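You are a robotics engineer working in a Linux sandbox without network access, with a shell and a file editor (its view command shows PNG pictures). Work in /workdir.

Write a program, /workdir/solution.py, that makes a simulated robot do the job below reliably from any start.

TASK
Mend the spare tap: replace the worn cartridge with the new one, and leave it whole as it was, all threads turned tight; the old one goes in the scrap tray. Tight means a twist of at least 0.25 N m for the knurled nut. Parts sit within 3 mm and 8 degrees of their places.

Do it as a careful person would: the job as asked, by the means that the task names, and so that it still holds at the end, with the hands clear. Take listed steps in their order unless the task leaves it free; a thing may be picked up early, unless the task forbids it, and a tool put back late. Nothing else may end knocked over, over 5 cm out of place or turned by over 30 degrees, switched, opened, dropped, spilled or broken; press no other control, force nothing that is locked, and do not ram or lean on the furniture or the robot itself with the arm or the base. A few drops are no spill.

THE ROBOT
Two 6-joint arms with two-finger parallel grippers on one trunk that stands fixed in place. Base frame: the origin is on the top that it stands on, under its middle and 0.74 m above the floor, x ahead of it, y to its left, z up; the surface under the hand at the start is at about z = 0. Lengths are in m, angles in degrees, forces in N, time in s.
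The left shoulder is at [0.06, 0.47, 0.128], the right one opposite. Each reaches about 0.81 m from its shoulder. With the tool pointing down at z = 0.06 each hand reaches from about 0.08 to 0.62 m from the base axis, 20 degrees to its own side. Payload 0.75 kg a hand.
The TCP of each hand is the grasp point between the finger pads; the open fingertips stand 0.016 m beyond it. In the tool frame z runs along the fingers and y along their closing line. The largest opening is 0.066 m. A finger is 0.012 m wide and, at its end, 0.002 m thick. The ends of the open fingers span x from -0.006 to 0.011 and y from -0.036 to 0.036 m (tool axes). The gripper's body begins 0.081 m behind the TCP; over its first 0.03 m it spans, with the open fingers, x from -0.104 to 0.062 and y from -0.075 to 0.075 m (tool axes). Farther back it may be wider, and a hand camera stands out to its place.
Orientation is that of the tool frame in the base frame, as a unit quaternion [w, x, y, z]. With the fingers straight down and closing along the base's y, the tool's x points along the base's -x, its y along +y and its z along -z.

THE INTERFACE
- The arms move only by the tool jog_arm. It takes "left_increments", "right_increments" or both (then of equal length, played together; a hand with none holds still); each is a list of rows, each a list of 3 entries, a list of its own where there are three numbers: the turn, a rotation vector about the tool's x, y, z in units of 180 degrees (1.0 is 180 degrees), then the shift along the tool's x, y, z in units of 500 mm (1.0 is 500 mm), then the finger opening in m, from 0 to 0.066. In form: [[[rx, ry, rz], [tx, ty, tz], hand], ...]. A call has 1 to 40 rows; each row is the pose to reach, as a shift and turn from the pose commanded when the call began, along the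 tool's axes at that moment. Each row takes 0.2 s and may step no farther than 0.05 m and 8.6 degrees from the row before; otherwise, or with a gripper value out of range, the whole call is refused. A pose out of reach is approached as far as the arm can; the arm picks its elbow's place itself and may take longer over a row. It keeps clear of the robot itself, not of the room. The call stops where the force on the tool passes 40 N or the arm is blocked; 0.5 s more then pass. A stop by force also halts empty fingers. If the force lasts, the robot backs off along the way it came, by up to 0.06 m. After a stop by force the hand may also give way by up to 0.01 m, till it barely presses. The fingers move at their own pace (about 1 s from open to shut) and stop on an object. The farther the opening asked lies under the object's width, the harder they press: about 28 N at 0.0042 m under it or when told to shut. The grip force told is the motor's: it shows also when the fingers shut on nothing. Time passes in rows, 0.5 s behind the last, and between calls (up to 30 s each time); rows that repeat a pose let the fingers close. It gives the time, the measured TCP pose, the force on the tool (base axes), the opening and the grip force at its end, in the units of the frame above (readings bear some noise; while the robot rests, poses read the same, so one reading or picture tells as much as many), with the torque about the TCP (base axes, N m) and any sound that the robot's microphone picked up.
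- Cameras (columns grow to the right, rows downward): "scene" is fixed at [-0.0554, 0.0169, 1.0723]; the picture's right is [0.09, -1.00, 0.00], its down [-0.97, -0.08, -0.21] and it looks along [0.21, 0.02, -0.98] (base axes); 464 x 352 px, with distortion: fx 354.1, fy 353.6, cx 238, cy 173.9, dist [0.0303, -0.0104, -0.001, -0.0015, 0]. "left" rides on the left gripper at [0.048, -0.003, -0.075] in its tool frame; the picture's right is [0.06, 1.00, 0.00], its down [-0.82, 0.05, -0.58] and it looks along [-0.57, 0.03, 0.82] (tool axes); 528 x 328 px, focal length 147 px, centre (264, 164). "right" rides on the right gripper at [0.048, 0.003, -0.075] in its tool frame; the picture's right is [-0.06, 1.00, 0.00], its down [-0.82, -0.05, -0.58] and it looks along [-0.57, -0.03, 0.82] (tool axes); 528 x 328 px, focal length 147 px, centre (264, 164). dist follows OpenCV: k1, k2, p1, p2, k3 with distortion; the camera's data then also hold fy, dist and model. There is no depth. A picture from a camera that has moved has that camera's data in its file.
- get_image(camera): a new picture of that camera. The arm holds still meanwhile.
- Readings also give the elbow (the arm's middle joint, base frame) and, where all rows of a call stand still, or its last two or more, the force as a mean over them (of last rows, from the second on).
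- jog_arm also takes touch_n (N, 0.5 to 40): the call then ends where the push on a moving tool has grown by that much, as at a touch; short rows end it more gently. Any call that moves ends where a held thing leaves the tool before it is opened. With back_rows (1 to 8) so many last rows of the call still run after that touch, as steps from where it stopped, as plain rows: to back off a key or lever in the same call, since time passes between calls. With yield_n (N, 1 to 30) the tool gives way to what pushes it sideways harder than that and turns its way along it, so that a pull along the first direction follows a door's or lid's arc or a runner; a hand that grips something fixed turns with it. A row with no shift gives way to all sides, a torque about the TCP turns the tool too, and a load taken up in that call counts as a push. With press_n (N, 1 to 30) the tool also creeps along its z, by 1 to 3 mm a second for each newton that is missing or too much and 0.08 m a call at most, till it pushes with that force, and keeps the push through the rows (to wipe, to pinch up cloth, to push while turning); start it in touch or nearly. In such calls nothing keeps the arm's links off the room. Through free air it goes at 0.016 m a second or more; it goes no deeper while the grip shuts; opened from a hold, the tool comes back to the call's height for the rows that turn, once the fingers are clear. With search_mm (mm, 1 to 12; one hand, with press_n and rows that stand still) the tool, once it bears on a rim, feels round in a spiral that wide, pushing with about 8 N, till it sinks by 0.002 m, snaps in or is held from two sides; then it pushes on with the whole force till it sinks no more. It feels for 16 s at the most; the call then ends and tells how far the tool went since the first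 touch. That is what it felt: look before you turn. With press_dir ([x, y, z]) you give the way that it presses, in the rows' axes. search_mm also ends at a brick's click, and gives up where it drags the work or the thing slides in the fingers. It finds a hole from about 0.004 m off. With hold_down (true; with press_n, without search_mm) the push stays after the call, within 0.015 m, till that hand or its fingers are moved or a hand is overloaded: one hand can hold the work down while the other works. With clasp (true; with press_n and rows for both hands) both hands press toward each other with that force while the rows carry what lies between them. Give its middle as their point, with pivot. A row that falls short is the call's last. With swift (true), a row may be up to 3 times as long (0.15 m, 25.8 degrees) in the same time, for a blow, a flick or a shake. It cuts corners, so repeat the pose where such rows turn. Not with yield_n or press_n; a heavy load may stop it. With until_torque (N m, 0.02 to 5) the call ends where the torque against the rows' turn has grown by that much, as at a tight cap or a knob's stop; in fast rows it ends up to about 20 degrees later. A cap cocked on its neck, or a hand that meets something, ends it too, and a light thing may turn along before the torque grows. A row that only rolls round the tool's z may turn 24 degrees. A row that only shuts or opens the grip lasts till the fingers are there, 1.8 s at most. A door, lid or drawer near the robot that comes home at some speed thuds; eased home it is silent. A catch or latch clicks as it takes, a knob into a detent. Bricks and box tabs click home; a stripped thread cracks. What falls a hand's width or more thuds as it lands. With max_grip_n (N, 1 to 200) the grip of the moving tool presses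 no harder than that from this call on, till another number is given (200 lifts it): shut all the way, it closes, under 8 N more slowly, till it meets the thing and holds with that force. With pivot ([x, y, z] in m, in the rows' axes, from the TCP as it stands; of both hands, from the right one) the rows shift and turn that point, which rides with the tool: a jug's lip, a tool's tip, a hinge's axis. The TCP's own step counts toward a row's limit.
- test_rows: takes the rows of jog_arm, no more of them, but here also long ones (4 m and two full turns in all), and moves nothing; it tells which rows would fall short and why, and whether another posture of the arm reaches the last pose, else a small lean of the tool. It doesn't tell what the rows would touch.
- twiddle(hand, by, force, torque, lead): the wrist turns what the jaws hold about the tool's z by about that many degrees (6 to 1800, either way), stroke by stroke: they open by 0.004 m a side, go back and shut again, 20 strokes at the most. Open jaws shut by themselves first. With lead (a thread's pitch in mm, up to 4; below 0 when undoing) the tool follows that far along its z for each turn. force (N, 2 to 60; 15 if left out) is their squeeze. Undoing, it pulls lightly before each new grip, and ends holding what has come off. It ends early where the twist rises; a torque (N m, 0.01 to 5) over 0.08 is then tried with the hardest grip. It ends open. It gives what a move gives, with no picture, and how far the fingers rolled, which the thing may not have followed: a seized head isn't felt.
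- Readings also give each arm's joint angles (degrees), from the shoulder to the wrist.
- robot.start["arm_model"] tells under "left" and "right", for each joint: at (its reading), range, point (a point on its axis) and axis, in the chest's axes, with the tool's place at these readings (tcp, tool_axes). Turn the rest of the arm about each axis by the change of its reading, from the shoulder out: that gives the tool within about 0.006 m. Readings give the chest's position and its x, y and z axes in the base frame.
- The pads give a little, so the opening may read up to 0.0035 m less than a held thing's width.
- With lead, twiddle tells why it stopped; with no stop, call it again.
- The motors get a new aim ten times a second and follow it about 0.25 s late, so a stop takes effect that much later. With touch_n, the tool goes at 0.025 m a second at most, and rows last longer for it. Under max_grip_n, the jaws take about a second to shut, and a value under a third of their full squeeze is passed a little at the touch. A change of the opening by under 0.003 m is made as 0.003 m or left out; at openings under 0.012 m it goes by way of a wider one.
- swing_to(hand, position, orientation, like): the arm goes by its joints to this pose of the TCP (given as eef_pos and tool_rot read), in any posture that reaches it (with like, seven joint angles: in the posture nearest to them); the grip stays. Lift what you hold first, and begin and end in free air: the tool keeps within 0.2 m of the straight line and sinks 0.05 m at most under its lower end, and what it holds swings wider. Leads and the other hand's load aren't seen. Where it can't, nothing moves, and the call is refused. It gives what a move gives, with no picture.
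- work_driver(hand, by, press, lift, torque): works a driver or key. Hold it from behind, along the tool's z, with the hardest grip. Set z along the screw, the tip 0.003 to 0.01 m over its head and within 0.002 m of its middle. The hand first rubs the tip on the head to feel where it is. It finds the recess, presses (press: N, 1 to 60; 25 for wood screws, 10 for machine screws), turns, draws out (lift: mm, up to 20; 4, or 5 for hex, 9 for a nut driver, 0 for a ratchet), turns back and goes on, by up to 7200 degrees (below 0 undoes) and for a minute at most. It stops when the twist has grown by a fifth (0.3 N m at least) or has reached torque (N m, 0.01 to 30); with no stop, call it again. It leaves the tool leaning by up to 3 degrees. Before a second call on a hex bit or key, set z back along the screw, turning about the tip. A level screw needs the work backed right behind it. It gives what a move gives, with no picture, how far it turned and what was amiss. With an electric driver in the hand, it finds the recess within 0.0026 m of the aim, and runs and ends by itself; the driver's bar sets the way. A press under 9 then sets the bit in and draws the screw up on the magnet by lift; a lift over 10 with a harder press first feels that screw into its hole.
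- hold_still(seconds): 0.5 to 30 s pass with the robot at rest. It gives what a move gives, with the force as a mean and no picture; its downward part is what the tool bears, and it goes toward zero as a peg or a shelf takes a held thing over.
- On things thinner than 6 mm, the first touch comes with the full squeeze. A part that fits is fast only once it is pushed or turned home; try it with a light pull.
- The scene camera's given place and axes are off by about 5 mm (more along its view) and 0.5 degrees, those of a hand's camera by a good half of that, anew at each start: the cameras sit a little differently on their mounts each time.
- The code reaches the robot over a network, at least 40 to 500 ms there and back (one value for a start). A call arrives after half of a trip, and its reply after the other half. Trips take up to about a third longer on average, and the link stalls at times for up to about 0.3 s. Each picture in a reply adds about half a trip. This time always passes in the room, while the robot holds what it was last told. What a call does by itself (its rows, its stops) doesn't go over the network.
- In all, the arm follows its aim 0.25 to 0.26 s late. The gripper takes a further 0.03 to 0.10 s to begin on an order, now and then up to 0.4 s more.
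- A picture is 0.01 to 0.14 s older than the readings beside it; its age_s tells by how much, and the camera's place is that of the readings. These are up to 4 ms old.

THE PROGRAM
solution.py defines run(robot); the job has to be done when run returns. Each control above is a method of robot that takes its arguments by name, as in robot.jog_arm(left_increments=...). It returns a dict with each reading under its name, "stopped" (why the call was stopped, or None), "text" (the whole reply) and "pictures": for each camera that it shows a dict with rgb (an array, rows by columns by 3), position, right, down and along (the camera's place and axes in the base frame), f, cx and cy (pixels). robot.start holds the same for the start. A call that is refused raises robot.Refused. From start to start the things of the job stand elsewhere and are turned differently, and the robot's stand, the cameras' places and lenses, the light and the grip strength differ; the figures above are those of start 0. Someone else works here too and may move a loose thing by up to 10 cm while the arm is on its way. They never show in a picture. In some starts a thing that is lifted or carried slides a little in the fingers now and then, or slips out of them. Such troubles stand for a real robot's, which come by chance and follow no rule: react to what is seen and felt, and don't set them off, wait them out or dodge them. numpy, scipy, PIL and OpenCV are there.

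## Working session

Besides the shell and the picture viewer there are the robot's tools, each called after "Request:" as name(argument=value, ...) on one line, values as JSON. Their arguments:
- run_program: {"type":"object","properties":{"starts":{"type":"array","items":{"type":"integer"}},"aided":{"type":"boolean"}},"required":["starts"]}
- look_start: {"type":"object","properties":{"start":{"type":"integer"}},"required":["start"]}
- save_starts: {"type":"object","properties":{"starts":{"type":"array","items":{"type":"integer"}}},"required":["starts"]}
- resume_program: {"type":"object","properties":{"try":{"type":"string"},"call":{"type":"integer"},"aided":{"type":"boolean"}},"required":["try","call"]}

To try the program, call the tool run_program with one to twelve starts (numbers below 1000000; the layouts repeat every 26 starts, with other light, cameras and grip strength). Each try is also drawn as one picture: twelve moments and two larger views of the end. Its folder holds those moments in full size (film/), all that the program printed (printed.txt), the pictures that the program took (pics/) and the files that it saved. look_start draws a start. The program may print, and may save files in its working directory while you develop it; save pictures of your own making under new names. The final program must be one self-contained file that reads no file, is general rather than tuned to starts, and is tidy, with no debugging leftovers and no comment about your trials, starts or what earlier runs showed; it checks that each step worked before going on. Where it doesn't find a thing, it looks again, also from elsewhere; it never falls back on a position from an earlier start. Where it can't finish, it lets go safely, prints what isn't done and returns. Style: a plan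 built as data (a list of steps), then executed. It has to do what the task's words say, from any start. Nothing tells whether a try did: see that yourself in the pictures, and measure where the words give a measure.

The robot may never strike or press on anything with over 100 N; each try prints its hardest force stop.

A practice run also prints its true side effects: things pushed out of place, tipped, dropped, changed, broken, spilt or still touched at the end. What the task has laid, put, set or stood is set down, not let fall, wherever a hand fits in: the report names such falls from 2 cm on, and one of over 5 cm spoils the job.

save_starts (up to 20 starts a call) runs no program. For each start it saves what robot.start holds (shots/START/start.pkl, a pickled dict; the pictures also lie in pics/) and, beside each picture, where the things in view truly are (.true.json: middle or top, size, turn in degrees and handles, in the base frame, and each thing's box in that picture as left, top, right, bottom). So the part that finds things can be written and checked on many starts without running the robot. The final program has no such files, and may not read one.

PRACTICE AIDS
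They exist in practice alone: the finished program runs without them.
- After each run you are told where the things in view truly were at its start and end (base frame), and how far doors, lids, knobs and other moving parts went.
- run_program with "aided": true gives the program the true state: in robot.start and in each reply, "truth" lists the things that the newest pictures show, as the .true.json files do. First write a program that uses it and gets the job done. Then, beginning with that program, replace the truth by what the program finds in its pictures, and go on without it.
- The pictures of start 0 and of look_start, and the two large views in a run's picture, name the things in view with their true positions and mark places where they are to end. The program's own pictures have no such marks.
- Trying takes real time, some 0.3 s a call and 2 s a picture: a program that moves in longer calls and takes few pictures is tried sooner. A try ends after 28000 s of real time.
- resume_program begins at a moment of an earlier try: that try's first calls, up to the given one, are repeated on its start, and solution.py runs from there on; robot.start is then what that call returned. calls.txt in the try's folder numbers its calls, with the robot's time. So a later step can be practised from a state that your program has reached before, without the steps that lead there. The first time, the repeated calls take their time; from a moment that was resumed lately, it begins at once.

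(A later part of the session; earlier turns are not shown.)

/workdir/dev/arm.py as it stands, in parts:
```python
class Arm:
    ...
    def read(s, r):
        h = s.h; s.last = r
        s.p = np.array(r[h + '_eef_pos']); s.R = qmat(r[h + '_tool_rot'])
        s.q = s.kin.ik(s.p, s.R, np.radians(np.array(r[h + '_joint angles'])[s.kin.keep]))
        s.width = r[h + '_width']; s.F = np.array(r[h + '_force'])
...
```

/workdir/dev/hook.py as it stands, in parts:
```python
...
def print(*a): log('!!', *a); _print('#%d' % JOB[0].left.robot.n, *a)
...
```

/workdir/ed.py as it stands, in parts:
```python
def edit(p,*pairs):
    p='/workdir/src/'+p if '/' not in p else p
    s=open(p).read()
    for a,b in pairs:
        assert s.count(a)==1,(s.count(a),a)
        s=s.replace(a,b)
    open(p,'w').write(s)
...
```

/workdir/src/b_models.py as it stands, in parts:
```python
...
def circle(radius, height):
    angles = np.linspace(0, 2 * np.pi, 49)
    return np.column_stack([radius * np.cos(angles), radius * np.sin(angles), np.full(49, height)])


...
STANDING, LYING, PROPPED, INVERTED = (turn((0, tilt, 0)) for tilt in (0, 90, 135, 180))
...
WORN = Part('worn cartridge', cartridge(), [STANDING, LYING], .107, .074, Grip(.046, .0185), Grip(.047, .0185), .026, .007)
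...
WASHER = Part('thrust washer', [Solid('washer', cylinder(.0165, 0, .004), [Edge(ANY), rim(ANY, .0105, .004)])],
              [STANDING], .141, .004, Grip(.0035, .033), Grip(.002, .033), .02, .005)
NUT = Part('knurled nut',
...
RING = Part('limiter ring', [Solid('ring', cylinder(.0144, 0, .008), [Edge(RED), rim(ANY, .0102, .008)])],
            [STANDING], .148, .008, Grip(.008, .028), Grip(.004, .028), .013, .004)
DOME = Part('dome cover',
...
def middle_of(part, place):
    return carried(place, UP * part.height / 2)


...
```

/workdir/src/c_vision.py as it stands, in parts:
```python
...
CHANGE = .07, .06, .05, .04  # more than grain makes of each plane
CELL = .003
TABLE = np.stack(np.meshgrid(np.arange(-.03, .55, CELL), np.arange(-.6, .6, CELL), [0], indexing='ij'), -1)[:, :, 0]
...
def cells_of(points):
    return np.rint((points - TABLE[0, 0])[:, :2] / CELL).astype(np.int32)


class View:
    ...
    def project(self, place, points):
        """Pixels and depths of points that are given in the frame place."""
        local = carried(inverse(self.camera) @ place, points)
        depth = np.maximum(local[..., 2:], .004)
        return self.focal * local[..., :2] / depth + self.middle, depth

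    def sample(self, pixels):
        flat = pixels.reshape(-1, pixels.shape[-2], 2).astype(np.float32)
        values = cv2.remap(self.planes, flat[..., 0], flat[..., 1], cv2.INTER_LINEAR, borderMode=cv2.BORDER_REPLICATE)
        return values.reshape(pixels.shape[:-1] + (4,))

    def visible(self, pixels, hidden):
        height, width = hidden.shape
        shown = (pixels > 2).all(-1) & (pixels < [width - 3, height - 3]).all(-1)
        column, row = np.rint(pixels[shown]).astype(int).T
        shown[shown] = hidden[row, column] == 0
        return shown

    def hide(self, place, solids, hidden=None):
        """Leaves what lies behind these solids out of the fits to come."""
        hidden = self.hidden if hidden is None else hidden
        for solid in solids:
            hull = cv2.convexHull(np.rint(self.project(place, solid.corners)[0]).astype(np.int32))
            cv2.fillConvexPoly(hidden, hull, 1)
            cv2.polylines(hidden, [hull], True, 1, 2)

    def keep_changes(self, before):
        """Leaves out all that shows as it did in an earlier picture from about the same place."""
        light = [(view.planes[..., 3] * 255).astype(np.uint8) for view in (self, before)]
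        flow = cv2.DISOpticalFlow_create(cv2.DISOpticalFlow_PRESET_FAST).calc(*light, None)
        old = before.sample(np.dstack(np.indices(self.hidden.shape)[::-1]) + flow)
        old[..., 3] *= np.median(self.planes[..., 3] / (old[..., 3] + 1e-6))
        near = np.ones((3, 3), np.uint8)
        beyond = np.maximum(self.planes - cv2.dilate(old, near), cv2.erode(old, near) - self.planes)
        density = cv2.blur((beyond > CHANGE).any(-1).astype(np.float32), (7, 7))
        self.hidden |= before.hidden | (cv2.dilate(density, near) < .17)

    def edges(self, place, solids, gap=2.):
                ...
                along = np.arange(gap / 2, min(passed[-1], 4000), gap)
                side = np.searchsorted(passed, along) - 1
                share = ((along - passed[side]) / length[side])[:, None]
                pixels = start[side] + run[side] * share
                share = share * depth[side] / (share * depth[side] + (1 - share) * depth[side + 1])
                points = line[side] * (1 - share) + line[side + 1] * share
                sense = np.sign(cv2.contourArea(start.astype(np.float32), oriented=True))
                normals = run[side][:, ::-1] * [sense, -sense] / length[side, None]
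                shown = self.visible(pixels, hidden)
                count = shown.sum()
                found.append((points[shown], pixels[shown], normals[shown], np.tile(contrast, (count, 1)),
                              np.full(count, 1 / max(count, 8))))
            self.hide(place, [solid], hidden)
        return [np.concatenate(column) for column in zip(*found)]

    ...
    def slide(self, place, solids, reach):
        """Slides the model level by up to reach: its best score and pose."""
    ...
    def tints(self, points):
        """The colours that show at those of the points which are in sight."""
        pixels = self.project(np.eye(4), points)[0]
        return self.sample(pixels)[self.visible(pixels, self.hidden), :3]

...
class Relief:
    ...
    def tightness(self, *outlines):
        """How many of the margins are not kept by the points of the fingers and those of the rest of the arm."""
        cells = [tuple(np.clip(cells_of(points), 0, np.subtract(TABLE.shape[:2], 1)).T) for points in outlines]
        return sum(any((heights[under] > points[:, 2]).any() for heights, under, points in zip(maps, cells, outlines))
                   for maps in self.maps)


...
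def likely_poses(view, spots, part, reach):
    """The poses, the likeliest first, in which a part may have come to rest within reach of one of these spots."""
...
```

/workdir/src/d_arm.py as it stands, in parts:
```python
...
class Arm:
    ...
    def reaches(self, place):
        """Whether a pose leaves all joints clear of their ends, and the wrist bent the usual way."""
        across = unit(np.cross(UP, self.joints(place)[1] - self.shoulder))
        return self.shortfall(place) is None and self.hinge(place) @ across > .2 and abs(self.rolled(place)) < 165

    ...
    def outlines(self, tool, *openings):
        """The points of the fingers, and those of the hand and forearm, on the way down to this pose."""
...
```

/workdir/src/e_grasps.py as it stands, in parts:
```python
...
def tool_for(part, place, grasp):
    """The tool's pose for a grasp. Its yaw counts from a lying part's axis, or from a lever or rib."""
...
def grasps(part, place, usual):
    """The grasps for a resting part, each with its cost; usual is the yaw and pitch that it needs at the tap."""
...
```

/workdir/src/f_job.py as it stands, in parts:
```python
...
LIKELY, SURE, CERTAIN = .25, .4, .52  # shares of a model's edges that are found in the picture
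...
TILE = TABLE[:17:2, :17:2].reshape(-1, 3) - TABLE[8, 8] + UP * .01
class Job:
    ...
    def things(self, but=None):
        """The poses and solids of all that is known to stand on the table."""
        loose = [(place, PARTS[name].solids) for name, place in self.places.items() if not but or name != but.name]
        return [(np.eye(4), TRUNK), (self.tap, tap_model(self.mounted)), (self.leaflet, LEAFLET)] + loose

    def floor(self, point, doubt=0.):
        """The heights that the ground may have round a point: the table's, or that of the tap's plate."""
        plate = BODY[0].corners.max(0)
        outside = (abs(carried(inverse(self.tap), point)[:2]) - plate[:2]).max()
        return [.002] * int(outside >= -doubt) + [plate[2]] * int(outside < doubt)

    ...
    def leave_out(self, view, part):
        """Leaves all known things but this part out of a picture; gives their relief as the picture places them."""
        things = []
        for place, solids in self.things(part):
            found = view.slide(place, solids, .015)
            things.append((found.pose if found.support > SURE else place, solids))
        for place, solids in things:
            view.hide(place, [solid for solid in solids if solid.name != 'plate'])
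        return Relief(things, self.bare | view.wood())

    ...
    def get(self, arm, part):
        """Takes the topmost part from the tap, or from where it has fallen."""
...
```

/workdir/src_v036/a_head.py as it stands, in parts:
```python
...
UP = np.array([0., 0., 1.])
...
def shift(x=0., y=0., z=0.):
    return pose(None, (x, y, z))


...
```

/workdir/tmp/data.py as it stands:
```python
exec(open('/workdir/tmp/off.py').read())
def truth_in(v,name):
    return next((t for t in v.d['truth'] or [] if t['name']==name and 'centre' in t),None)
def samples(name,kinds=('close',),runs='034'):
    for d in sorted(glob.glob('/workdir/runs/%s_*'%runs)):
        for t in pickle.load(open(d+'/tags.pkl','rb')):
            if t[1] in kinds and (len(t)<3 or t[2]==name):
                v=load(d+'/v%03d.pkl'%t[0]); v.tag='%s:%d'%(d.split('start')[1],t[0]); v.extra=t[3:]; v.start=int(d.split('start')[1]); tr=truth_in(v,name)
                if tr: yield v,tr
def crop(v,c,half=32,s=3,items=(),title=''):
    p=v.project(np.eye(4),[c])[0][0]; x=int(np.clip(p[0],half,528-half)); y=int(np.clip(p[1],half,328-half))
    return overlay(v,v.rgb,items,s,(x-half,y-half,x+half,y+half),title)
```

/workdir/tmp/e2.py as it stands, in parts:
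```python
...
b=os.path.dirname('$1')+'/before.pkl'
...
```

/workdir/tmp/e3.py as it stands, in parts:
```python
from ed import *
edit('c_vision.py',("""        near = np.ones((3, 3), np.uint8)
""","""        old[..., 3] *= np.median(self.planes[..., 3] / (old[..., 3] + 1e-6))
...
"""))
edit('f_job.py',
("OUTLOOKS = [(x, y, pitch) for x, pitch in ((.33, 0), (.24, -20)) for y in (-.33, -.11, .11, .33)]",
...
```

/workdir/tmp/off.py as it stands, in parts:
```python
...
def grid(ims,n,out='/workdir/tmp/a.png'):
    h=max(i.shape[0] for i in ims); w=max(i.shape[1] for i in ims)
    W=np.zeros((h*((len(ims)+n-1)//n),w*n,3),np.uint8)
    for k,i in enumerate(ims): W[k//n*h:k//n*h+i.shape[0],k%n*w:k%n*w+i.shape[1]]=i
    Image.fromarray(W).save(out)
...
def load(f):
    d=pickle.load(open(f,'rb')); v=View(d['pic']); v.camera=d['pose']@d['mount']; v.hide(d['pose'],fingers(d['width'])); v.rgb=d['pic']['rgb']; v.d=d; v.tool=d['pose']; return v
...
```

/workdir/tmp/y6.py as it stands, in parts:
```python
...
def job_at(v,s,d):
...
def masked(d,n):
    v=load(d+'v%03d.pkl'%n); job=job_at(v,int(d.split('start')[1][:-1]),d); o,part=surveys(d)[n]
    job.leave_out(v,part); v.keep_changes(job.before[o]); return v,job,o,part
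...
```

View /workdir/tmp/a.png

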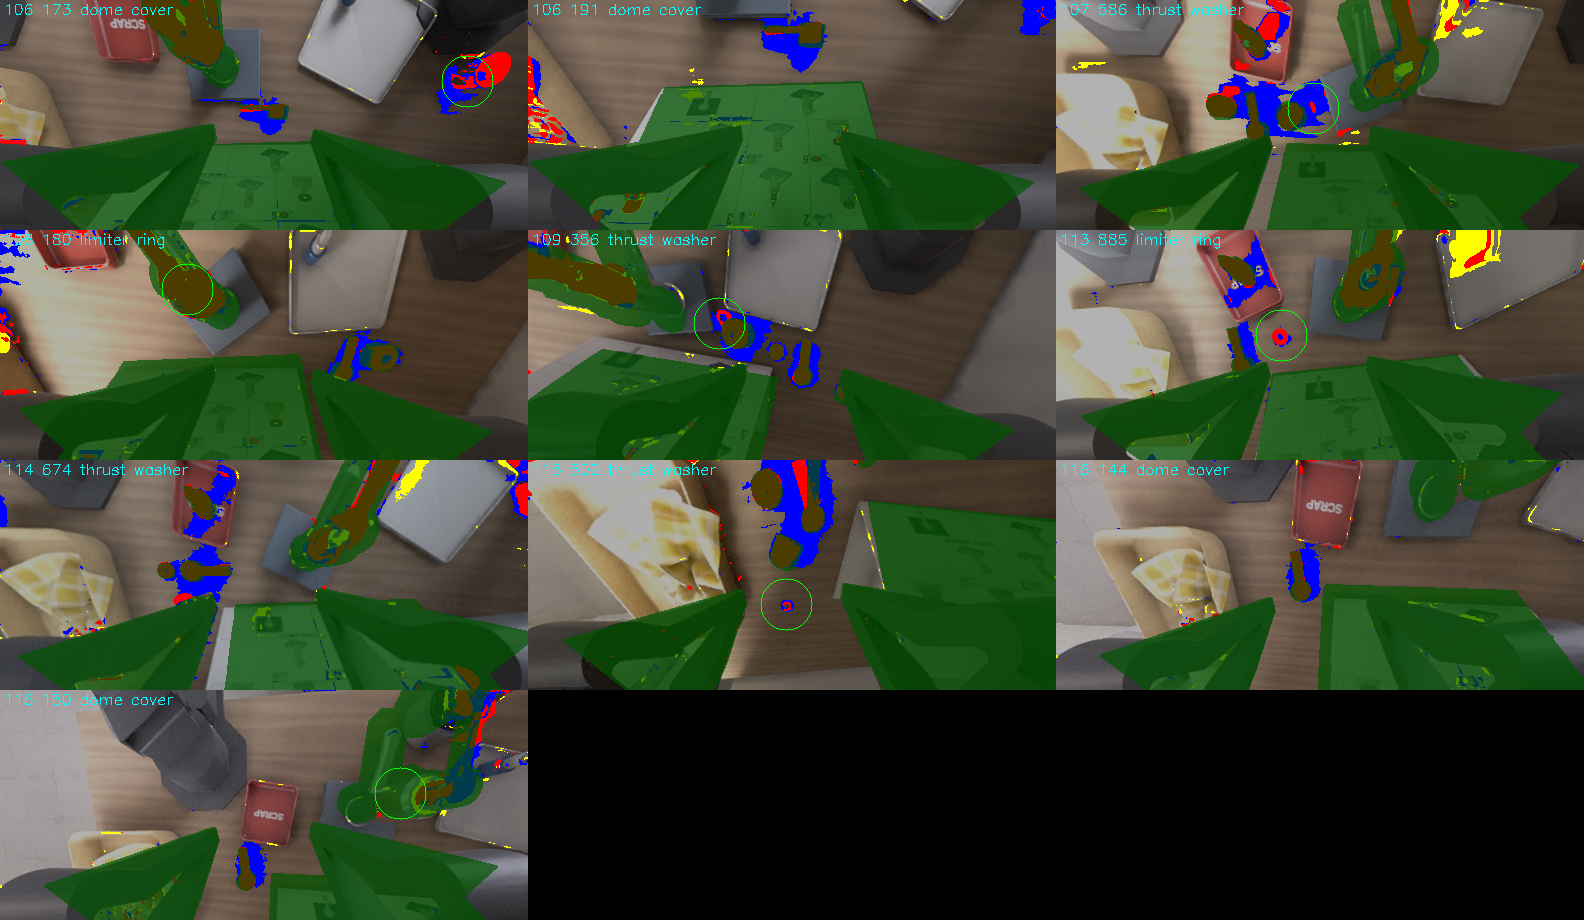

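```bash
cd /workdir; export OMP_NUM_THREADS=1 OPENBLAS_NUM_THREADS=1; cat > tmp/e1.py <<'E'
from ed import *
edit('c_vision.py',
('''        """Leaves out all that shows as it did in an earlier picture from about the same place."""''',
'''        """Leaves out all that shows as it did in an earlier picture from about the same place, or merely shaded."""'''),
('''        beyond = np.maximum(self.planes - cv2.dilate(old, near), cv2.erode(old, near) - self.planes)
        density = cv2.blur((beyond > CHANGE).any(-1).astype(np.float32), (7, 7))
        self.hidden |= before.hidden | (cv2.dilate(density, near) < .17)
''','''        beyond = np.maximum(self.planes - cv2.dilate(old, near), cv2.erode(old, near) * [1, 1, 1, SHADE] - self.planes)
        self.hidden |= before.hidden
        self.changed = (beyond > CHANGE).any(-1) & (self.hidden == 0)
        self.hidden |= cv2.dilate(cv2.blur(self.changed.astype(np.float32), (7, 7)), near) < .12

    def novelty(self, place, solids):
        """The share of a thing's silhouette that has changed."""
        silhouette = np.zeros_like(self.hidden)
        self.hide(place, solids, silhouette, 1)
        return self.changed[silhouette > 0].sum() / max(silhouette.sum(), 1)
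'''),
('''CELL = .003''','''SHADE = .75  # how much of its light a shaded thing keeps
CELL = .003'''),
('''    def hide(self, place, solids, hidden=None):''','''    def hide(self, place, solids, hidden=None, border=2):'''),
('''cv2.polylines(hidden, [hull], True, 1, 2)''','''cv2.polylines(hidden, [hull], True, 1, border)'''),
('''                shown = self.visible(pixels, hidden)
''','''                shown = self.visible(pixels, hidden) | ~self.inside(pixels)
'''),
('''    def visible(self, pixels, hidden):
        height, width = hidden.shape
        shown = (pixels > 2).all(-1) & (pixels < [width - 3, height - 3]).all(-1)
''','''    def inside(self, pixels):
        return (pixels > 2).all(-1) & (pixels < np.subtract(self.hidden.shape[::-1], 3)).all(-1)

    def visible(self, pixels, hidden):
        shown = self.inside(pixels)
'''))
edit('b_models.py',("[STANDING], .141","[STANDING, LYING], .141"),("[STANDING], .148","[STANDING, LYING], .148"))
edit('f_job.py',('''            found = view.slide(place, solids, .015)
            things.append((found.pose if found.support > SURE else place, solids))
        for place, solids in things:
            view.hide(place, [solid for solid in solids if solid.name != 'plate'])
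''','''            found = view.slide(place, solids, .024)
            things.append((found.pose if found.support > .33 else place, solids))
        for place, solids in things:
            view.hide(place, [solid for solid in solids if solid.name != 'plate'], border=3)
'''))
E
python3 -c "exec(open('tmp/e1.py').read())"; grep -n "def slide" -A16 src/c_vision.py | head -5; cat > tmp/z3.py <<'E'
__name__='lib'; exec(open('/workdir/tmp/y6.py').read())
TILES = TABLE[8:190:17, 13:400:17].reshape(-1, 3)
out=[]
for d,n,t in pickle.load(open('/workdir/tmp/surv.pkl','rb'))[int(sys.argv[1])::2]:
    v,job,o,part=masked(d,n)
    if t is None and v.d['truth']==[] and '114' not in d: continue
    t0=time.time()
    tiles=[tile for tile in TILES if math.dist(tile[:2],o)<.3 and len(v.tints(tile+TILE))>3]
    spots=[tile+UP*h for tile in tiles for h in job.floor(tile,.03)]
    fits=likely_poses(v,spots,part,.027)[:8] if spots else []
    out.append(dict(d=d,n=n,t=t,o=o,part=part.name,time=time.time()-t0,spots=len(spots),fits=[(s,v.novelty(P,part.solids),P,t and np.linalg.norm((middle_of(part,P)-t['centre'])[:2])) for s,P in fits]))
pickle.dump(out,open('/workdir/tmp/z3_%s.pkl'%sys.argv[1],'wb'))
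E
time (python3 tmp/z3.py 0 & python3 tmp/z3.py 1; wait); cat > tmp/z4.py <<'E'
import pickle,numpy as np,math
S=sum((pickle.load(open('/workdir/tmp/z3_%d.pkl'%k,'rb')) for k in (0,1)),[]); S.sort(key=lambda s:(s['d'],s['n']))
for s in S:
    t=s['t']; ontable=t and t['centre'][2]<.08
    lim=.05 if s['part']=='mixer handle' else .035
    T=[f for f in s['fits'] if ontable and f[3]<lim]; F=[f for f in s['fits'] if not(ontable and f[3]<.07)]
    near=ontable and math.dist(t['centre'][:2],s['o'])<.22
    g=lambda A:' '.join('%.2f/%.2f'%f[:2] for f in A[:2])
    if near or (F and F[0][0]>.45): print(s['d'][-4:-1],s['n'],s['part'][:12],s['o'],'%dsp %.0fs'%(s['spots'],s['time']),ontable and ([round(x*1000) for x in t['centre']],t.get('tilt')),'T',g(T),'F',g(F))
E
python3 tmp/z4.py
```

```text
138:    def slide(self, place, solids, reach):
139-        """Slides the model level by up to reach: its best score and pose."""
140-        points, _, normals, contrast, _ = self.edges(place, solids, 3.)
141-        if len(points) < 12:
142-            return Fit(0., place)
105 92 mixer handle (0.22, -0.1) 13sp 18s ([171, -198, 12], 0) T 0.86/0.83 0.70/0.52 F 0.59/0.54
105 403 worn cartrid (0.22, -0.1) 28sp 4s ([346, -207, 15], 90) T  F 0.57/0.12 0.53/0.16
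105 415 worn cartrid (0.22, -0.3) 19sp 3s ([346, -207, 15], 90) T 0.42/0.25 F 0.46/0.11 0.45/0.10
105 418 worn cartrid (0.34, -0.3) 13sp 2s ([346, -207, 15], 90) T 0.71/0.41 0.51/0.30 F 0.37/0.05
106 87 mixer handle (0.22, 0.1) 11sp 11s ([258, 95, 25], 90) T 0.85/0.80 0.82/0.75 F 
106 96 mixer handle (0.34, 0.1) 9sp 18s ([258, 95, 25], 90) T 0.69/0.78 0.63/0.54 F 
106 298 dome cover (0.22, -0.1) 12sp 6s ([198, 498, 24], 180) T  F 0.59/0.15 0.56/0.00
106 303 dome cover (0.22, 0.3) 17sp 7s ([198, 498, 24], 180) T 0.63/0.82 0.59/0.79 F 
106 588 worn cartrid (0.22, -0.1) 19sp 2s ([182, -71, 36], 91) T 0.45/0.78 0.45/0.72 F 0.34/0.49
106 591 worn cartrid (0.1, -0.1) 21sp 2s ([182, -71, 36], 91) T 0.62/0.90 0.60/0.96 F 0.38/0.06
106 671 new cartridg (0.1, 0.3) 5sp 0s ([78, 242, 41], 0) T  F 0.33/0.06 0.30/0.05
106 674 new cartridg (0.1, 0.1) 8sp 1s ([78, 242, 41], 0) T  F 0.45/0.04 0.37/0.03
106 677 new cartridg (0.22, 0.3) 7sp 1s ([78, 242, 41], 0) T  F 0.38/0.07 0.36/0.06
106 680 new cartridg (0.22, 0.1) 9sp 1s ([78, 242, 41], 0) T  F 0.38/0.04 0.35/0.02
106 691 new cartridg (0.1, -0.1) 15sp 1s ([78, 242, 41], 0) T  F 0.46/0.07 0.44/0.09
106 1019 limiter ring (0.22, 0.1) 11sp 0s ([264, 208, 4], 0) T 0.80/0.88 0.60/0.82 F 0.49/0.34 0.35/0.26
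106 1095 dome cover (0.34, 0.3) 8sp 4s ([313, 391, 24], 0) T 0.77/0.74 0.53/0.63 F 
107 181 limiter ring (0.22, -0.1) 11sp 0s False T  F 0.46/0.14 0.44/0.21
107 201 limiter ring (0.1, -0.1) 8sp 0s False T  F 0.49/0.07 0.43/0.02
107 206 limiter ring (0.1, 0.1) 9sp 0s False T  F 0.50/0.20 0.47/0.24
107 404 thrust washe (0.34, -0.3) 17sp 1s ([416, -292, 2], 0) T 0.89/0.45 0.71/0.30 F 0.53/0.20
107 586 thrust washe (0.22, -0.1) 28sp 1s ([256, -119, 17], 90) T 0.77/0.17 0.74/0.16 F 0.44/0.13 0.44/0.01
107 589 thrust washe (0.34, -0.1) 15sp 1s ([256, -119, 17], 90) T 0.75/0.98 0.74/0.96 F 
107 592 thrust washe (0.1, -0.1) 22sp 1s ([256, -119, 17], 90) T 0.74/0.92 0.38/0.61 F 0.73/0.43 0.57/0.39
107 597 thrust washe (0.22, 0.1) 20sp 1s ([256, -119, 17], 90) T 0.65/0.99 0.61/0.92 F 0.65/0.26 0.62/0.25
107 603 thrust washe (0.1, 0.1) 16sp 0s ([256, -119, 17], 90) T  F 0.75/0.49 0.48/0.44
107 608 thrust washe (0.22, -0.3) 29sp 1s ([256, -119, 17], 90) T  F 0.64/0.31 0.59/0.27
107 617 thrust washe (0.34, -0.3) 20sp 1s ([256, -119, 17], 90) T 0.61/0.80 F 0.62/0.70 0.59/0.36
107 638 thrust washe (0.1, -0.3) 20sp 0s None T  F 0.70/0.53 0.65/0.81
107 658 thrust washe (0.22, 0.3) 10sp 0s ([256, -119, 17], 90) T  F 0.49/0.09 0.48/0.10
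107 721 thrust washe (0.1, -0.3) 19sp 0s ([256, -119, 17], 90) T  F 0.66/0.73 0.64/0.45
107 846 thrust washe (0.1, 0.1) 18sp 0s None T  F 0.73/0.40 0.51/0.35
108 191 limiter ring (0.22, -0.1) 11sp 0s False T  F 0.48/0.14 0.40/0.10
108 221 limiter ring (0.22, -0.3) 8sp 0s False T  F 0.52/0.14 0.47/0.32
109 91 mixer handle (0.34, 0.3) 6sp 9s ([306, 324, 12], 0) T 0.60/0.97 0.54/0.98 F 0.57/0.29
109 290 knurled nut (0.34, 0.3) 7sp 1s ([352, 268, 13], 180) T 0.45/0.50 0.45/0.43 F 
109 356 thrust washe (0.22, 0.3) 6sp 0s ([247, 124, 2], 0) T 0.69/0.41 0.59/0.38 F 0.00/0.02 0.00/0.05
109 375 thrust washe (0.22, 0.1) 10sp 0s ([247, 124, 2], 0) T 0.82/0.67 0.78/0.30 F 0.73/0.53 0.62/0.46
109 508 new cartridg (0.1, 0.1) 8sp 1s ([101, 190, 41], 0) T 0.72/0.43 0.46/0.26 F 0.34/0.08
110 89 mixer handle (0.22, -0.1) 5sp 7s ([-379, -206, -728], 0) T  F 0.48/0.15 0.47/0.17
110 99 mixer handle (0.1, -0.1) 7sp 5s ([-379, -206, -728], 0) T  F 0.48/0.07 0.43/0.07
111 177 limiter ring (0.22, -0.1) 10sp 0s False T  F 0.45/0.13 0.37/0.09
111 190 limiter ring (0.1, -0.1) 9sp 0s False T  F 0.48/0.13 0.44/0.18
111 198 limiter ring (0.1, 0.1) 5sp 0s None T  F 0.49/0.16 0.38/0.08
112 365 worn cartrid (0.22, -0.1) 18sp 2s ([57, -56, 14], 90) T  F 0.35/0.11 0.34/0.10
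112 368 worn cartrid (0.1, -0.1) 24sp 2s ([57, -56, 14], 90) T 0.85/0.64 0.52/0.14 F 0.59/0.09 0.56/0.09
112 439 worn cartrid (0.1, 0.1) 11sp 1s ([57, -56, 14], 90) T 0.50/0.28 0.39/0.19 F 0.27/0.08 0.27/0.14
112 467 worn cartrid (0.34, -0.3) 6sp 1s None T  F 0.46/0.25 0.37/0.21
112 510 worn cartrid (0.22, -0.1) 15sp 2s None T  F 0.47/0.22 0.41/0.06
113 139 dome cover (0.34, -0.1) 8sp 4s ([338, -208, 24], 180) T 0.59/0.78 0.55/0.70 F 
113 148 dome cover (0.34, -0.3) 4sp 2s ([338, -208, 24], 180) T 0.62/0.83 0.54/0.71 F 
113 463 new cartridg (0.22, 0.1) 15sp 2s ([159, 157, 41], 0) T 0.45/0.09 0.36/0.06 F 
113 466 new cartridg (0.1, 0.1) 9sp 1s ([159, 157, 41], 0) T 0.00/0.04 F 0.29/0.04 0.28/0.09
113 469 new cartridg (0.34, 0.1) 1sp 0s ([159, 157, 41], 0) T  F 0.30/0.03 0.27/0.05
113 472 new cartridg (0.22, 0.3) 8sp 1s ([159, 157, 41], 0) T 0.50/0.08 0.40/0.08 F 
113 475 new cartridg (0.1, 0.3) 5sp 0s ([159, 157, 41], 0) T  F 0.00/0.02 0.00/0.03
113 502 new cartridg (0.1, -0.3) 4sp 0s ([159, 157, 41], 0) T  F 0.46/0.63 0.34/0.49
113 885 limiter ring (0.22, -0.1) 15sp 1s ([280, -188, 4], 180) T 0.67/0.88 0.51/0.67 F 
113 1106 mixer handle (0.34, -0.3) 6sp 10s ([297, -408, 12], 0) T 0.80/0.87 0.59/0.50 F 
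114 90 mixer handle (0.34, -0.1) 8sp 11s ([328, -37, 12], 180) T 0.90/0.98 0.77/0.96 F 0.63/0.28
114 167 dome cover (0.34, -0.1) 7sp 4s ([332, -28, 24], 178) T 0.57/0.75 0.55/0.63 F 
114 184 dome cover (0.34, 0.1) 6sp 3s ([332, -28, 24], 178) T 0.66/0.67 0.55/0.60 F 
114 374 knurled nut (0.34, -0.3) 7sp 1s None T  F 0.54/0.93 0.48/0.76
114 389 knurled nut (0.34, -0.1) 7sp 1s None T  F 0.52/0.89 0.50/0.92
114 392 knurled nut (0.22, -0.1) 9sp 1s None T  F 0.54/0.95 0.52/0.84
114 464 thrust washe (0.1, -0.1) 3sp 0s None T  F 1.00/0.42 0.74/0.43
114 682 thrust washe (0.22, 0.1) 17sp 1s None T  F 0.51/0.08 0.44/0.11
114 692 thrust washe (0.34, 0.1) 4sp 0s None T  F 0.62/0.54 0.58/0.51
114 702 thrust washe (0.1, 0.1) 9sp 0s None T  F 0.48/0.03 0.39/0.14
114 707 thrust washe (0.22, -0.3) 11sp 0s None T  F 0.58/0.92 0.42/0.27
114 720 thrust washe (0.1, -0.3) 6sp 0s None T  F 0.75/0.35 0.38/0.09
114 728 thrust washe (0.1, 0.3) 17sp 0s None T  F 0.54/0.14 0.52/0.16
115 136 dome cover (0.22, -0.1) 13sp 5s ([236, -217, 24], 180) T 0.57/0.65 0.55/0.61 F 
115 502 thrust washe (0.34, -0.3) 12sp 0s ([494, -326, 2], 0) T 1.00/0.29 0.75/0.34 F 0.96/0.75 0.83/0.83
115 505 thrust washe (0.22, -0.3) 11sp 0s ([494, -326, 2], 0) T 0.94/0.31 0.41/0.24 F 0.67/0.46 0.61/0.54
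115 508 thrust washe (0.34, -0.1) 9sp 0s None T  F 0.45/0.55 0.43/0.72
115 511 thrust washe (0.22, -0.1) 16sp 1s None T  F 0.53/0.41 0.49/0.45
115 514 thrust washe (0.1, -0.3) 9sp 0s ([494, -326, 2], 0) T  F 0.69/0.36 0.50/0.33
115 537 thrust washe (0.1, 0.3) 14sp 0s ([494, -326, 2], 0) T  F 0.46/0.49 0.43/0.12
115 608 thrust washe (0.1, 0.1) 14sp 0s None T  F 0.70/0.31 0.50/0.18
115 611 thrust washe (0.22, 0.1) 7sp 0s None T  F 0.49/0.28 0.39/0.46
115 617 thrust washe (0.1, 0.3) 14sp 0s None T  F 0.45/0.21 0.42/0.40
115 620 thrust washe (0.22, 0.3) 3sp 0s None T  F 0.53/0.19 0.40/0.07
116 150 dome cover (0.1, -0.3) 2sp 1s False T  F 0.53/0.03 0.41/0.01
real	2m55.864s
user	5m30.268s
sys	0m1.267s
```

```bash
cd /workdir; export OMP_NUM_THREADS=1 OPENBLAS_NUM_THREADS=1; cat > tmp/z5.py <<'E'
exec(open('/workdir/tmp/data.py').read())
A=[]; ims=[]
for d in sorted(glob.glob('/workdir/runs/03[03-7]_*')):
    fits=pickle.load(open(d+'/fits.pkl','rb')); k=0
    for f in fits:
        if f[1]=='fit_loose' and len(f)>4 and f[4]==['thrust washer'] and f[3]>.8 and k<2:
            v=load(d+'/v%03d.pkl'%f[0]); t=truth_in(v,'thrust washer')
            if t and np.linalg.norm((f[2][:3,3]-t['centre'])[:2])<.025 and abs(t['centre'][2]-.002)<.03:
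                k+=1; x=v.sample(v.project(f[2],circle(.0135,.003))[0]); wood=np.median(v.planes[:120].reshape(-1,4),0); A.append(np.r_[np.median(x,0),wood]); ims.append(crop(v,f[2][:3,3],24,2,title=d[-3:]))
A=np.array(A); print(len(A),'\n',A.min(0),'\n',np.median(A,0),'\n',A.max(0)); grid(ims,16)
rows=pickle.load(open('/workdir/tmp/washer2.pkl','rb')); G={}
for key,d,n,tap in rows:
    v=load(d+'/v%03d.pkl'%n); P=tap@shift(z=.141)
    px,depth=v.project(P,circle(.013,.004)); G.setdefault(key[:2],[]).append(np.median(v.sample(px)[depth[:,0]<=np.median(depth)],0))
for k,A in G.items(): A=np.array(A); print(k,len(A),np.percentile(A,[0,10,90,100],axis=0))
E
python3 tmp/z5.py
```

```text
35 
 [-0.23 -0.03 -0.06  0.27 -0.33  0.04  0.02  0.41] 
 [ 0.00  0.01 -0.02  0.48 -0.24  0.12  0.12  0.60] 
 [ 0.08  0.11  0.12  0.83 -0.05  0.16  0.18  0.77]
('wor', True) 43 [[-0.09 -0.03 -0.05  0.29]
 [-0.06 -0.00 -0.03  0.32]
 [ 0.04  0.04  0.02  0.44]
 [ 0.07  0.06  0.06  0.50]]
('wor', False) 43 [[-0.28  0.03  0.08  0.44]
 [-0.24  0.05  0.10  0.50]
 [-0.15  0.09  0.15  0.67]
 [-0.11  0.12  0.19  0.79]]
('new', False) 64 [[-0.01 -0.28 -0.29  0.32]
 [ 0.13 -0.24 -0.27  0.39]
 [ 0.47 -0.03 -0.11  0.64]
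 [ 0.53  0.03 -0.02  0.76]]
('new', True) 30 [[-0.05 -0.04 -0.06  0.29]
 [-0.04 -0.01 -0.04  0.33]
 [ 0.05  0.03  0.01  0.45]
 [ 0.10  0.04  0.03  0.48]]
```

View /workdir/tmp/a.png

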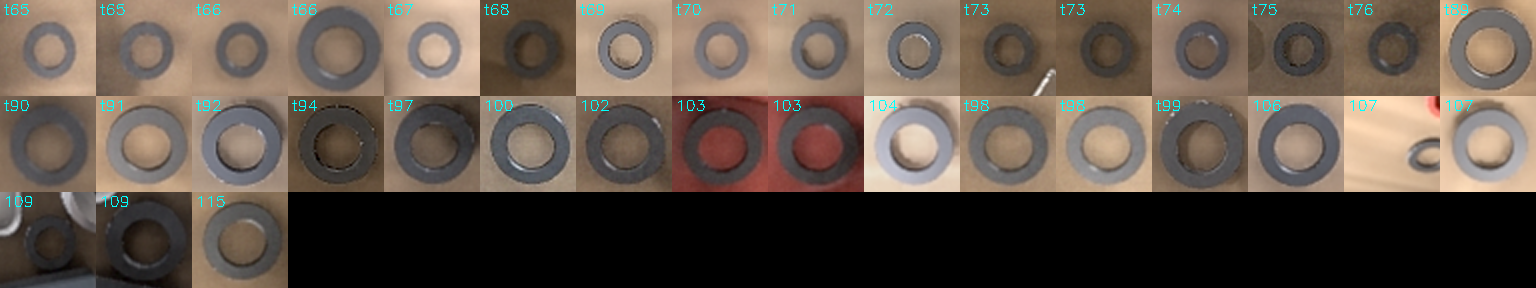

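```bash
cd /workdir; export OMP_NUM_THREADS=1 OPENBLAS_NUM_THREADS=1; W=200 ./lv 037_start112 worn 359 381 | grep -v fit_loose; W=200 ./lv 037_start105 worn,cover 397 452 | grep -v fit_loose;  python3 tmp/y6.py 1 037_112 368 371 380 037_105 418 421 424 436 439 442
```

```text
!! put the worn cartridge in the scrap tray: the worn cartridge has left the fingers
 #362 look worn [57, -56, 14] y178 t90
 #365 look worn [57, -56, 14] y178 t90
 < survey (0.22, -0.1) at 365
 likely worn cartridge 11 spots 1.2s: 0.35 [168 -36 21] t90; 0.32 [264 -54 22] t90; 0.31 [272 -44 44] t1; 0.31 [240 -39 12] t90; 0.30 [272 -45 56] t1
 #368 look worn [57, -56, 14] y178 t90
 < survey (0.1, -0.1) at 368
 likely worn cartridge 14 spots 1.2s: 0.86 [57 -59 11] t89; 0.53 [63 -100 22] t89; 0.52 [73 -51 22] t90; 0.43 [44 -57 12] t90; 0.40 [61 -82 11] t89
 #371 look worn [57, -56, 14] y178 t90
 likely worn cartridge 1 spots 0.6s: 0.69 [54 -39 13] t91; 0.45 [55 -65 44] t3; 0.40 [56 -78 13] t91
 < find_loose 0.77 [54 -39 13] t91; 0.47 [56 -78 13] t91; 0.42 [55 -65 44] t3
!! put the worn cartridge in the scrap tray: there is no way to take the worn cartridge
 #374 look worn [57, -56, 14] y178 t90
 #377 look worn [57, -56, 14] y178 t90
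 < survey (0.1, -0.1) at 377
 likely worn cartridge 11 spots 0.9s: 0.81 [57 -59 11] t89; 0.56 [73 -51 22] t90; 0.53 [59 -99 12] t90; 0.53 [62 -40 12] t90; 0.47 [53 -64 17] t90
 #380 look worn [57, -56, 14] y178 t90
 likely worn cartridge 1 spots 0.7s: 0.79 [54 -39 12] t91; 0.48 [55 -65 44] t2
 < find_loose 0.78 [54 -39 12] t91; 0.44 [55 -65 44] t2
!! put the worn cartridge in the scrap tray: there is no way to take the worn cartridge
!! put the worn cartridge in the scrap tray: the worn cartridge has left the fingers
 #400 look cover [302, -213, 24] y-95 t0; worn [346, -207, 15] y-11 t90
 #403 look cover [302, -213, 24] y-95 t0; worn [346, -207, 15] y-11 t90
 < survey (0.22, -0.1) at 403
 likely worn cartridge 20 spots 2.3s: 0.59 [248 -283 17] t90; 0.50 [248 -270 12] t90; 0.47 [266 -265 33] t1; 0.44 [347 -192 34] t1; 0.44 [205 -282 17] t89
 #406 look cover [302, -213, 24] y-95 t0; worn [346, -207, 15] y-11 t90
 likely worn cartridge 1 spots 1.0s: 0.34 [220 -306 11] t90; 0.32 [223 -305 10] t91; 0.32 [243 -279 12] t90; 0.26 [242 -300 34] t1
 < find_loose 0.43 [220 -306 11] t90; 0.43 [223 -305 10] t91; 0.41 [243 -279 12] t90; 0.33 [242 -300 34] t1
 < choose (Grasp(stage=0, yaw=180, pitch=-20), 3)
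 #409 look cover [302, -213, 24] y-95 t0; worn [346, -207, 15] y-11 t90
!! put the worn cartridge in the scrap tray: the worn cartridge is not as it seemed
 #412 look cover [302, -213, 24] y-95 t0; worn [346, -207, 15] y-11 t90
 #415 look cover [302, -213, 24] y-95 t0; worn [346, -207, 15] y-11 t90
 < survey (0.22, -0.3) at 415
 likely worn cartridge 27 spots 2.6s: 0.47 [346 -219 34] t1; 0.44 [354 -253 17] t90; 0.43 [323 -238 43] t1; 0.42 [352 -231 17] t90; 0.41 [249 -304 11] t90
 #418 look cover [302, -213, 24] y-95 t0; worn [346, -207, 15] y-11 t90
 < survey (0.34, -0.3) at 418
 likely worn cartridge 18 spots 2.6s: 0.92 [242 -281 17] t90; 0.88 [247 -281 17] t90; 0.74 [346 -203 11] t90; 0.64 [250 -301 22] t90; 0.51 [346 -222 34] t3
 #421 look cover [302, -213, 24] y-95 t0; worn [346, -207, 15] y-11 t90
 likely worn cartridge 1 spots 1.0s: 0.36 [217 -304 22] t91; 0.34 [239 -276 22] t90; 0.34 [233 -250 11] t90; 0.19 [212 -310 34] t2
 < find_loose None
 #424 look cover [302, -213, 24] y-95 t0; worn [346, -207, 15] y-11 t90
 likely worn cartridge 1 spots 1.0s: 0.35 [218 -304 22] t90; 0.35 [231 -253 22] t90; 0.34 [245 -276 22] t90; 0.34 [242 -278 12] t90; 0.27 [246 -300 34] t1
 < find_loose 0.58 [242 -278 12] t90; 0.18 [218 -304 22] t90; 0.18 [231 -253 22] t90; 0.17 [245 -276 22] t90; 0.14 [246 -300 34] t1
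 < choose (Grasp(stage=0, yaw=180, pitch=0), 0)
 #427 look cover [302, -213, 24] y-95 t0; worn [346, -207, 15] y-11 t90
!! put the worn cartridge in the scrap tray: the worn cartridge is not as it seemed
 #430 look cover [302, -213, 24] y-95 t0; worn [346, -207, 15] y-11 t90
 #433 look cover [302, -213, 24] y-95 t0; worn [346, -207, 15] y-11 t90
 < survey (0.22, -0.3) at 433
 likely worn cartridge 27 spots 3.3s: 0.53 [344 -226 33] t2; 0.46 [229 -328 11] t90; 0.45 [347 -217 12] t90; 0.43 [253 -297 34] t2; 0.42 [225 -328 34] t2
 #436 look cover [302, -213, 24] y-95 t0; worn [346, -207, 15] y-11 t90
 likely worn cartridge 1 spots 1.0s: 0.66 [345 -204 13] t88; 0.53 [351 -204 12] t88; 0.39 [351 -225 12] t89; 0.35 [350 -200 44] t2
 < find_loose 0.50 [345 -204 13] t88; 0.47 [351 -204 12] t88; 0.40 [350 -200 44] t2; 0.38 [351 -225 12] t89
 < choose (Grasp(stage=0, yaw=0, pitch=0), 3)
 #439 look cover [302, -213, 24] y-95 t0; worn [346, -207, 15] y-11 t90
 > take right worn cartridge
!! put the worn cartridge in the scrap tray: the fingers met something on their way to the worn cartridgeTraceback (most recent call last):
  File "/workdir/tmp/y6.py", line 36, in <module>
    else: v=load(d+'v%03d.pkl'%n); v.hidden[:]=0; ims.append(shown(v,a,s))
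            ~~~~^^^^^^^^^^^^^^^^^
  File "<string>", line 30, in load
FileNotFoundError: [Errno 2] No such file or directory: '/workdir/runs/037_start105/v442.pkl'
```

View /workdir/tmp/a.png

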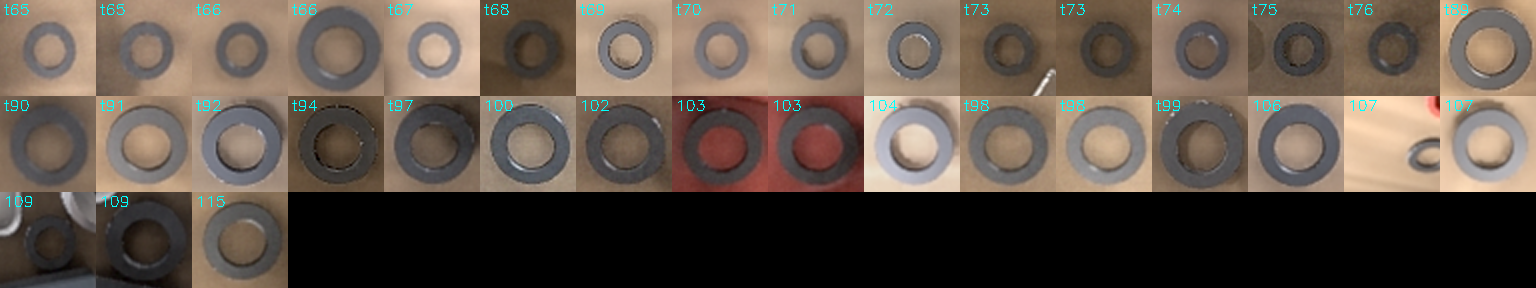

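```bash
cd /workdir; export OMP_NUM_THREADS=1 OPENBLAS_NUM_THREADS=1; python3 tmp/y6.py 1 037_112 368 371 365 037_105 418 436 439
```

```text
(no output)
```

View /workdir/tmp/a.png

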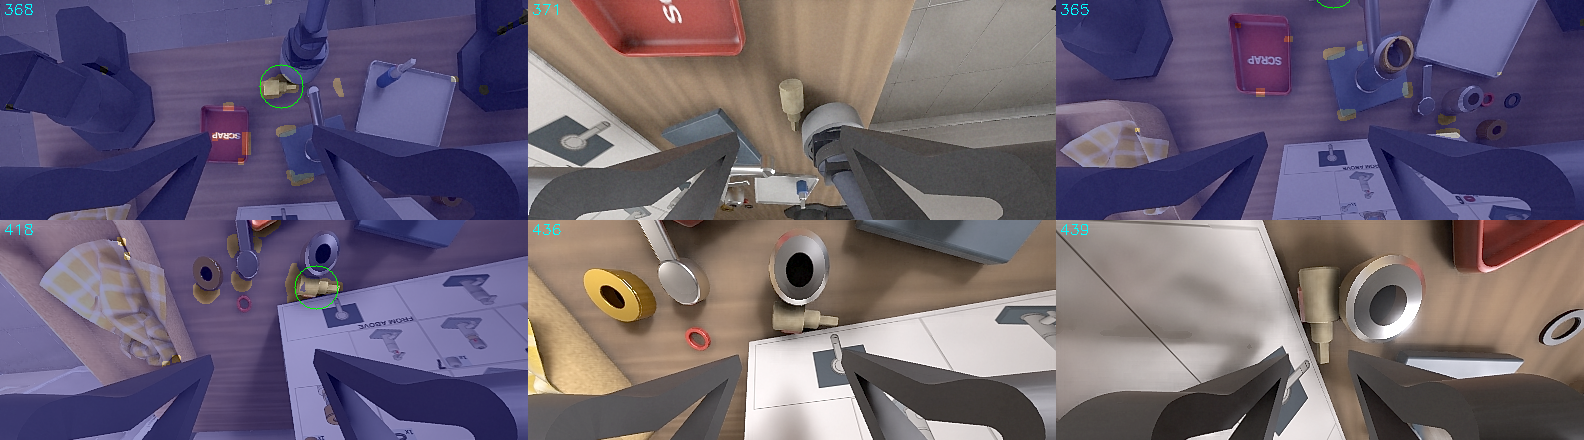

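```bash
cd /workdir; export OMP_NUM_THREADS=1 OPENBLAS_NUM_THREADS=1; cp -r src src_v037; cat > tmp/z6.py <<'E'
__name__='lib'; exec(open('/workdir/tmp/y6.py').read())
d='/workdir/runs/037_start112/'; v=load(d+'v371.pkl'); job=job_at(v,112,d)
relief=job.leave_out(v,WORN); P=likely_poses(v,[np.array([.057,-.056,.002])],WORN,.03)[0].pose
print(P[:3,3]*1000,P[:3,2],job.right.lean)
arm=job.right
for cost,g in grasps(WORN,P,(0,0)):
    tool=tool_for(WORN,P,g); o=arm.outlines(tool,.0185,.0385)
    cells=[tuple(np.clip(cells_of(p),0,np.subtract(TABLE.shape[:2],1)).T) for p in o]
    bad=[p[h[u]>p[:,2]] for h,u,p in zip(relief.maps[-1],cells,o)]
    print(g,arm.reaches(tool),arm.reaches(shift(z=.05)@tool),relief.tightness(*o),[b[:1]*1000 for b in bad],[len(b) for b in bad])
E
python3 tmp/z6.py; ./lg 037_start112 worn 369 371
```

```text
[ 55.65 -76.29  13.50] [-0.05  1.00 -0.00] [[ 1.00  0.00  0.09]
 [ 0.00  1.00 -0.01]
 [-0.09  0.01  1.00]]
Grasp(stage=0, yaw=0, pitch=0) True True 4 [array([[ 33.53, -21.87,  24.33]]), array([[   6.10,    9.74,  102.33]])] [35, 70]
Grasp(stage=0, yaw=0, pitch=-20) True True 4 [array([[ 33.37, -18.68,  20.42]]), array([[  6.03,  10.99,  92.12]])] [43, 91]
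Grasp(stage=0, yaw=0, pitch=20) True True 4 [array([[ 33.76, -26.20,  26.92]]), array([], shape=(0, 3), dtype=float64)] [15, 0]
Grasp(stage=0, yaw=0, pitch=-35) True True 4 [array([[ 33.29, -17.28,  16.89]]), array([[ 33.79,  54.61,  61.86]])] [38, 111]
Grasp(stage=0, yaw=180, pitch=0) False False 4 [array([], shape=(0, 3), dtype=float64), array([[ -8.14,  -5.19, 102.33]])] [0, 70]
Grasp(stage=0, yaw=0, pitch=40) False False 4 [array([[ 34.02, -31.15,  27.86]]), array([[  44.72, -154.57,   64.96]])] [13, 2]
Grasp(stage=0, yaw=180, pitch=-20) False False 4 [array([], shape=(0, 3), dtype=float64), array([[  30.10, -162.26,   60.54]])] [0, 15]
Grasp(stage=0, yaw=180, pitch=20) False False 4 [array([[ 24.31, -37.03,  26.92]]), array([[ -7.56, -16.38, 101.81]])] [3, 87]
Grasp(stage=0, yaw=0, pitch=50) False False 4 [array([[ 33.60, -23.11,  12.28]]), array([[ 134.33, -144.75,   57.27]])] [8, 14]
Grasp(stage=0, yaw=180, pitch=-35) False False 4 [array([[ 34.01, -31.03,   5.02]]), array([[  30.51, -170.02,   25.15]])] [6, 45]
Grasp(stage=0, yaw=180, pitch=40) False False 4 [array([[ 25.73, -25.78,  46.15]]), array([[ -7.95,  -8.86, 108.83]])] [13, 95]
Grasp(stage=0, yaw=180, pitch=50) False False 4 [array([[ 33.91, -29.04,  27.68]]), array([[ -8.80,   7.32, 103.10]])] [19, 116]
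 #369 531s r [54.3 -112.2 240.9] yaw 90.3 lean [-20.1 0.8] F [-0.9, 4.1, 1.4] Tz -0.03 w 66.1 g 0.1
 #370 532s r [57.0 -111.0 150.1] yaw 90.9 lean [-21.3 0.0] F [-0.5, -0.3, 2.1] Tz -0.01 w 66.1 g 0.0
 #371 look worn [57, -56, 14] y178.0 t90
 likely worn cartridge 1 spots 0.6s: 0.69 [54.1 -39.3 13.1] t91; 0.45 [55.4 -65.2 44.9] t3; 0.40 [56.0 -78.9 13.0] t91
 fit_loose 0.85 [58.3 -97.4 13.4] yaw 91.0 lean [90.9 1.0]
 fit_loose 0.40 [50.6 -47.2 4.9] yaw -0.3 lean [2.8 -2.1]
 fit_loose 0.54 [56.6 -63.0 10.7] yaw -88.8 lean [-90.6 -2.1]
 < find_loose 0.77 [54.1 -39.3 13.1] t91; 0.47 [56.0 -78.9 13.0] t91; 0.42 [55.4 -65.2 44.9] t3
 > pick worn cartridge
 > choose worn cartridge
!! put the worn cartridge in the scrap tray: there is no way to take the worn cartridge
```

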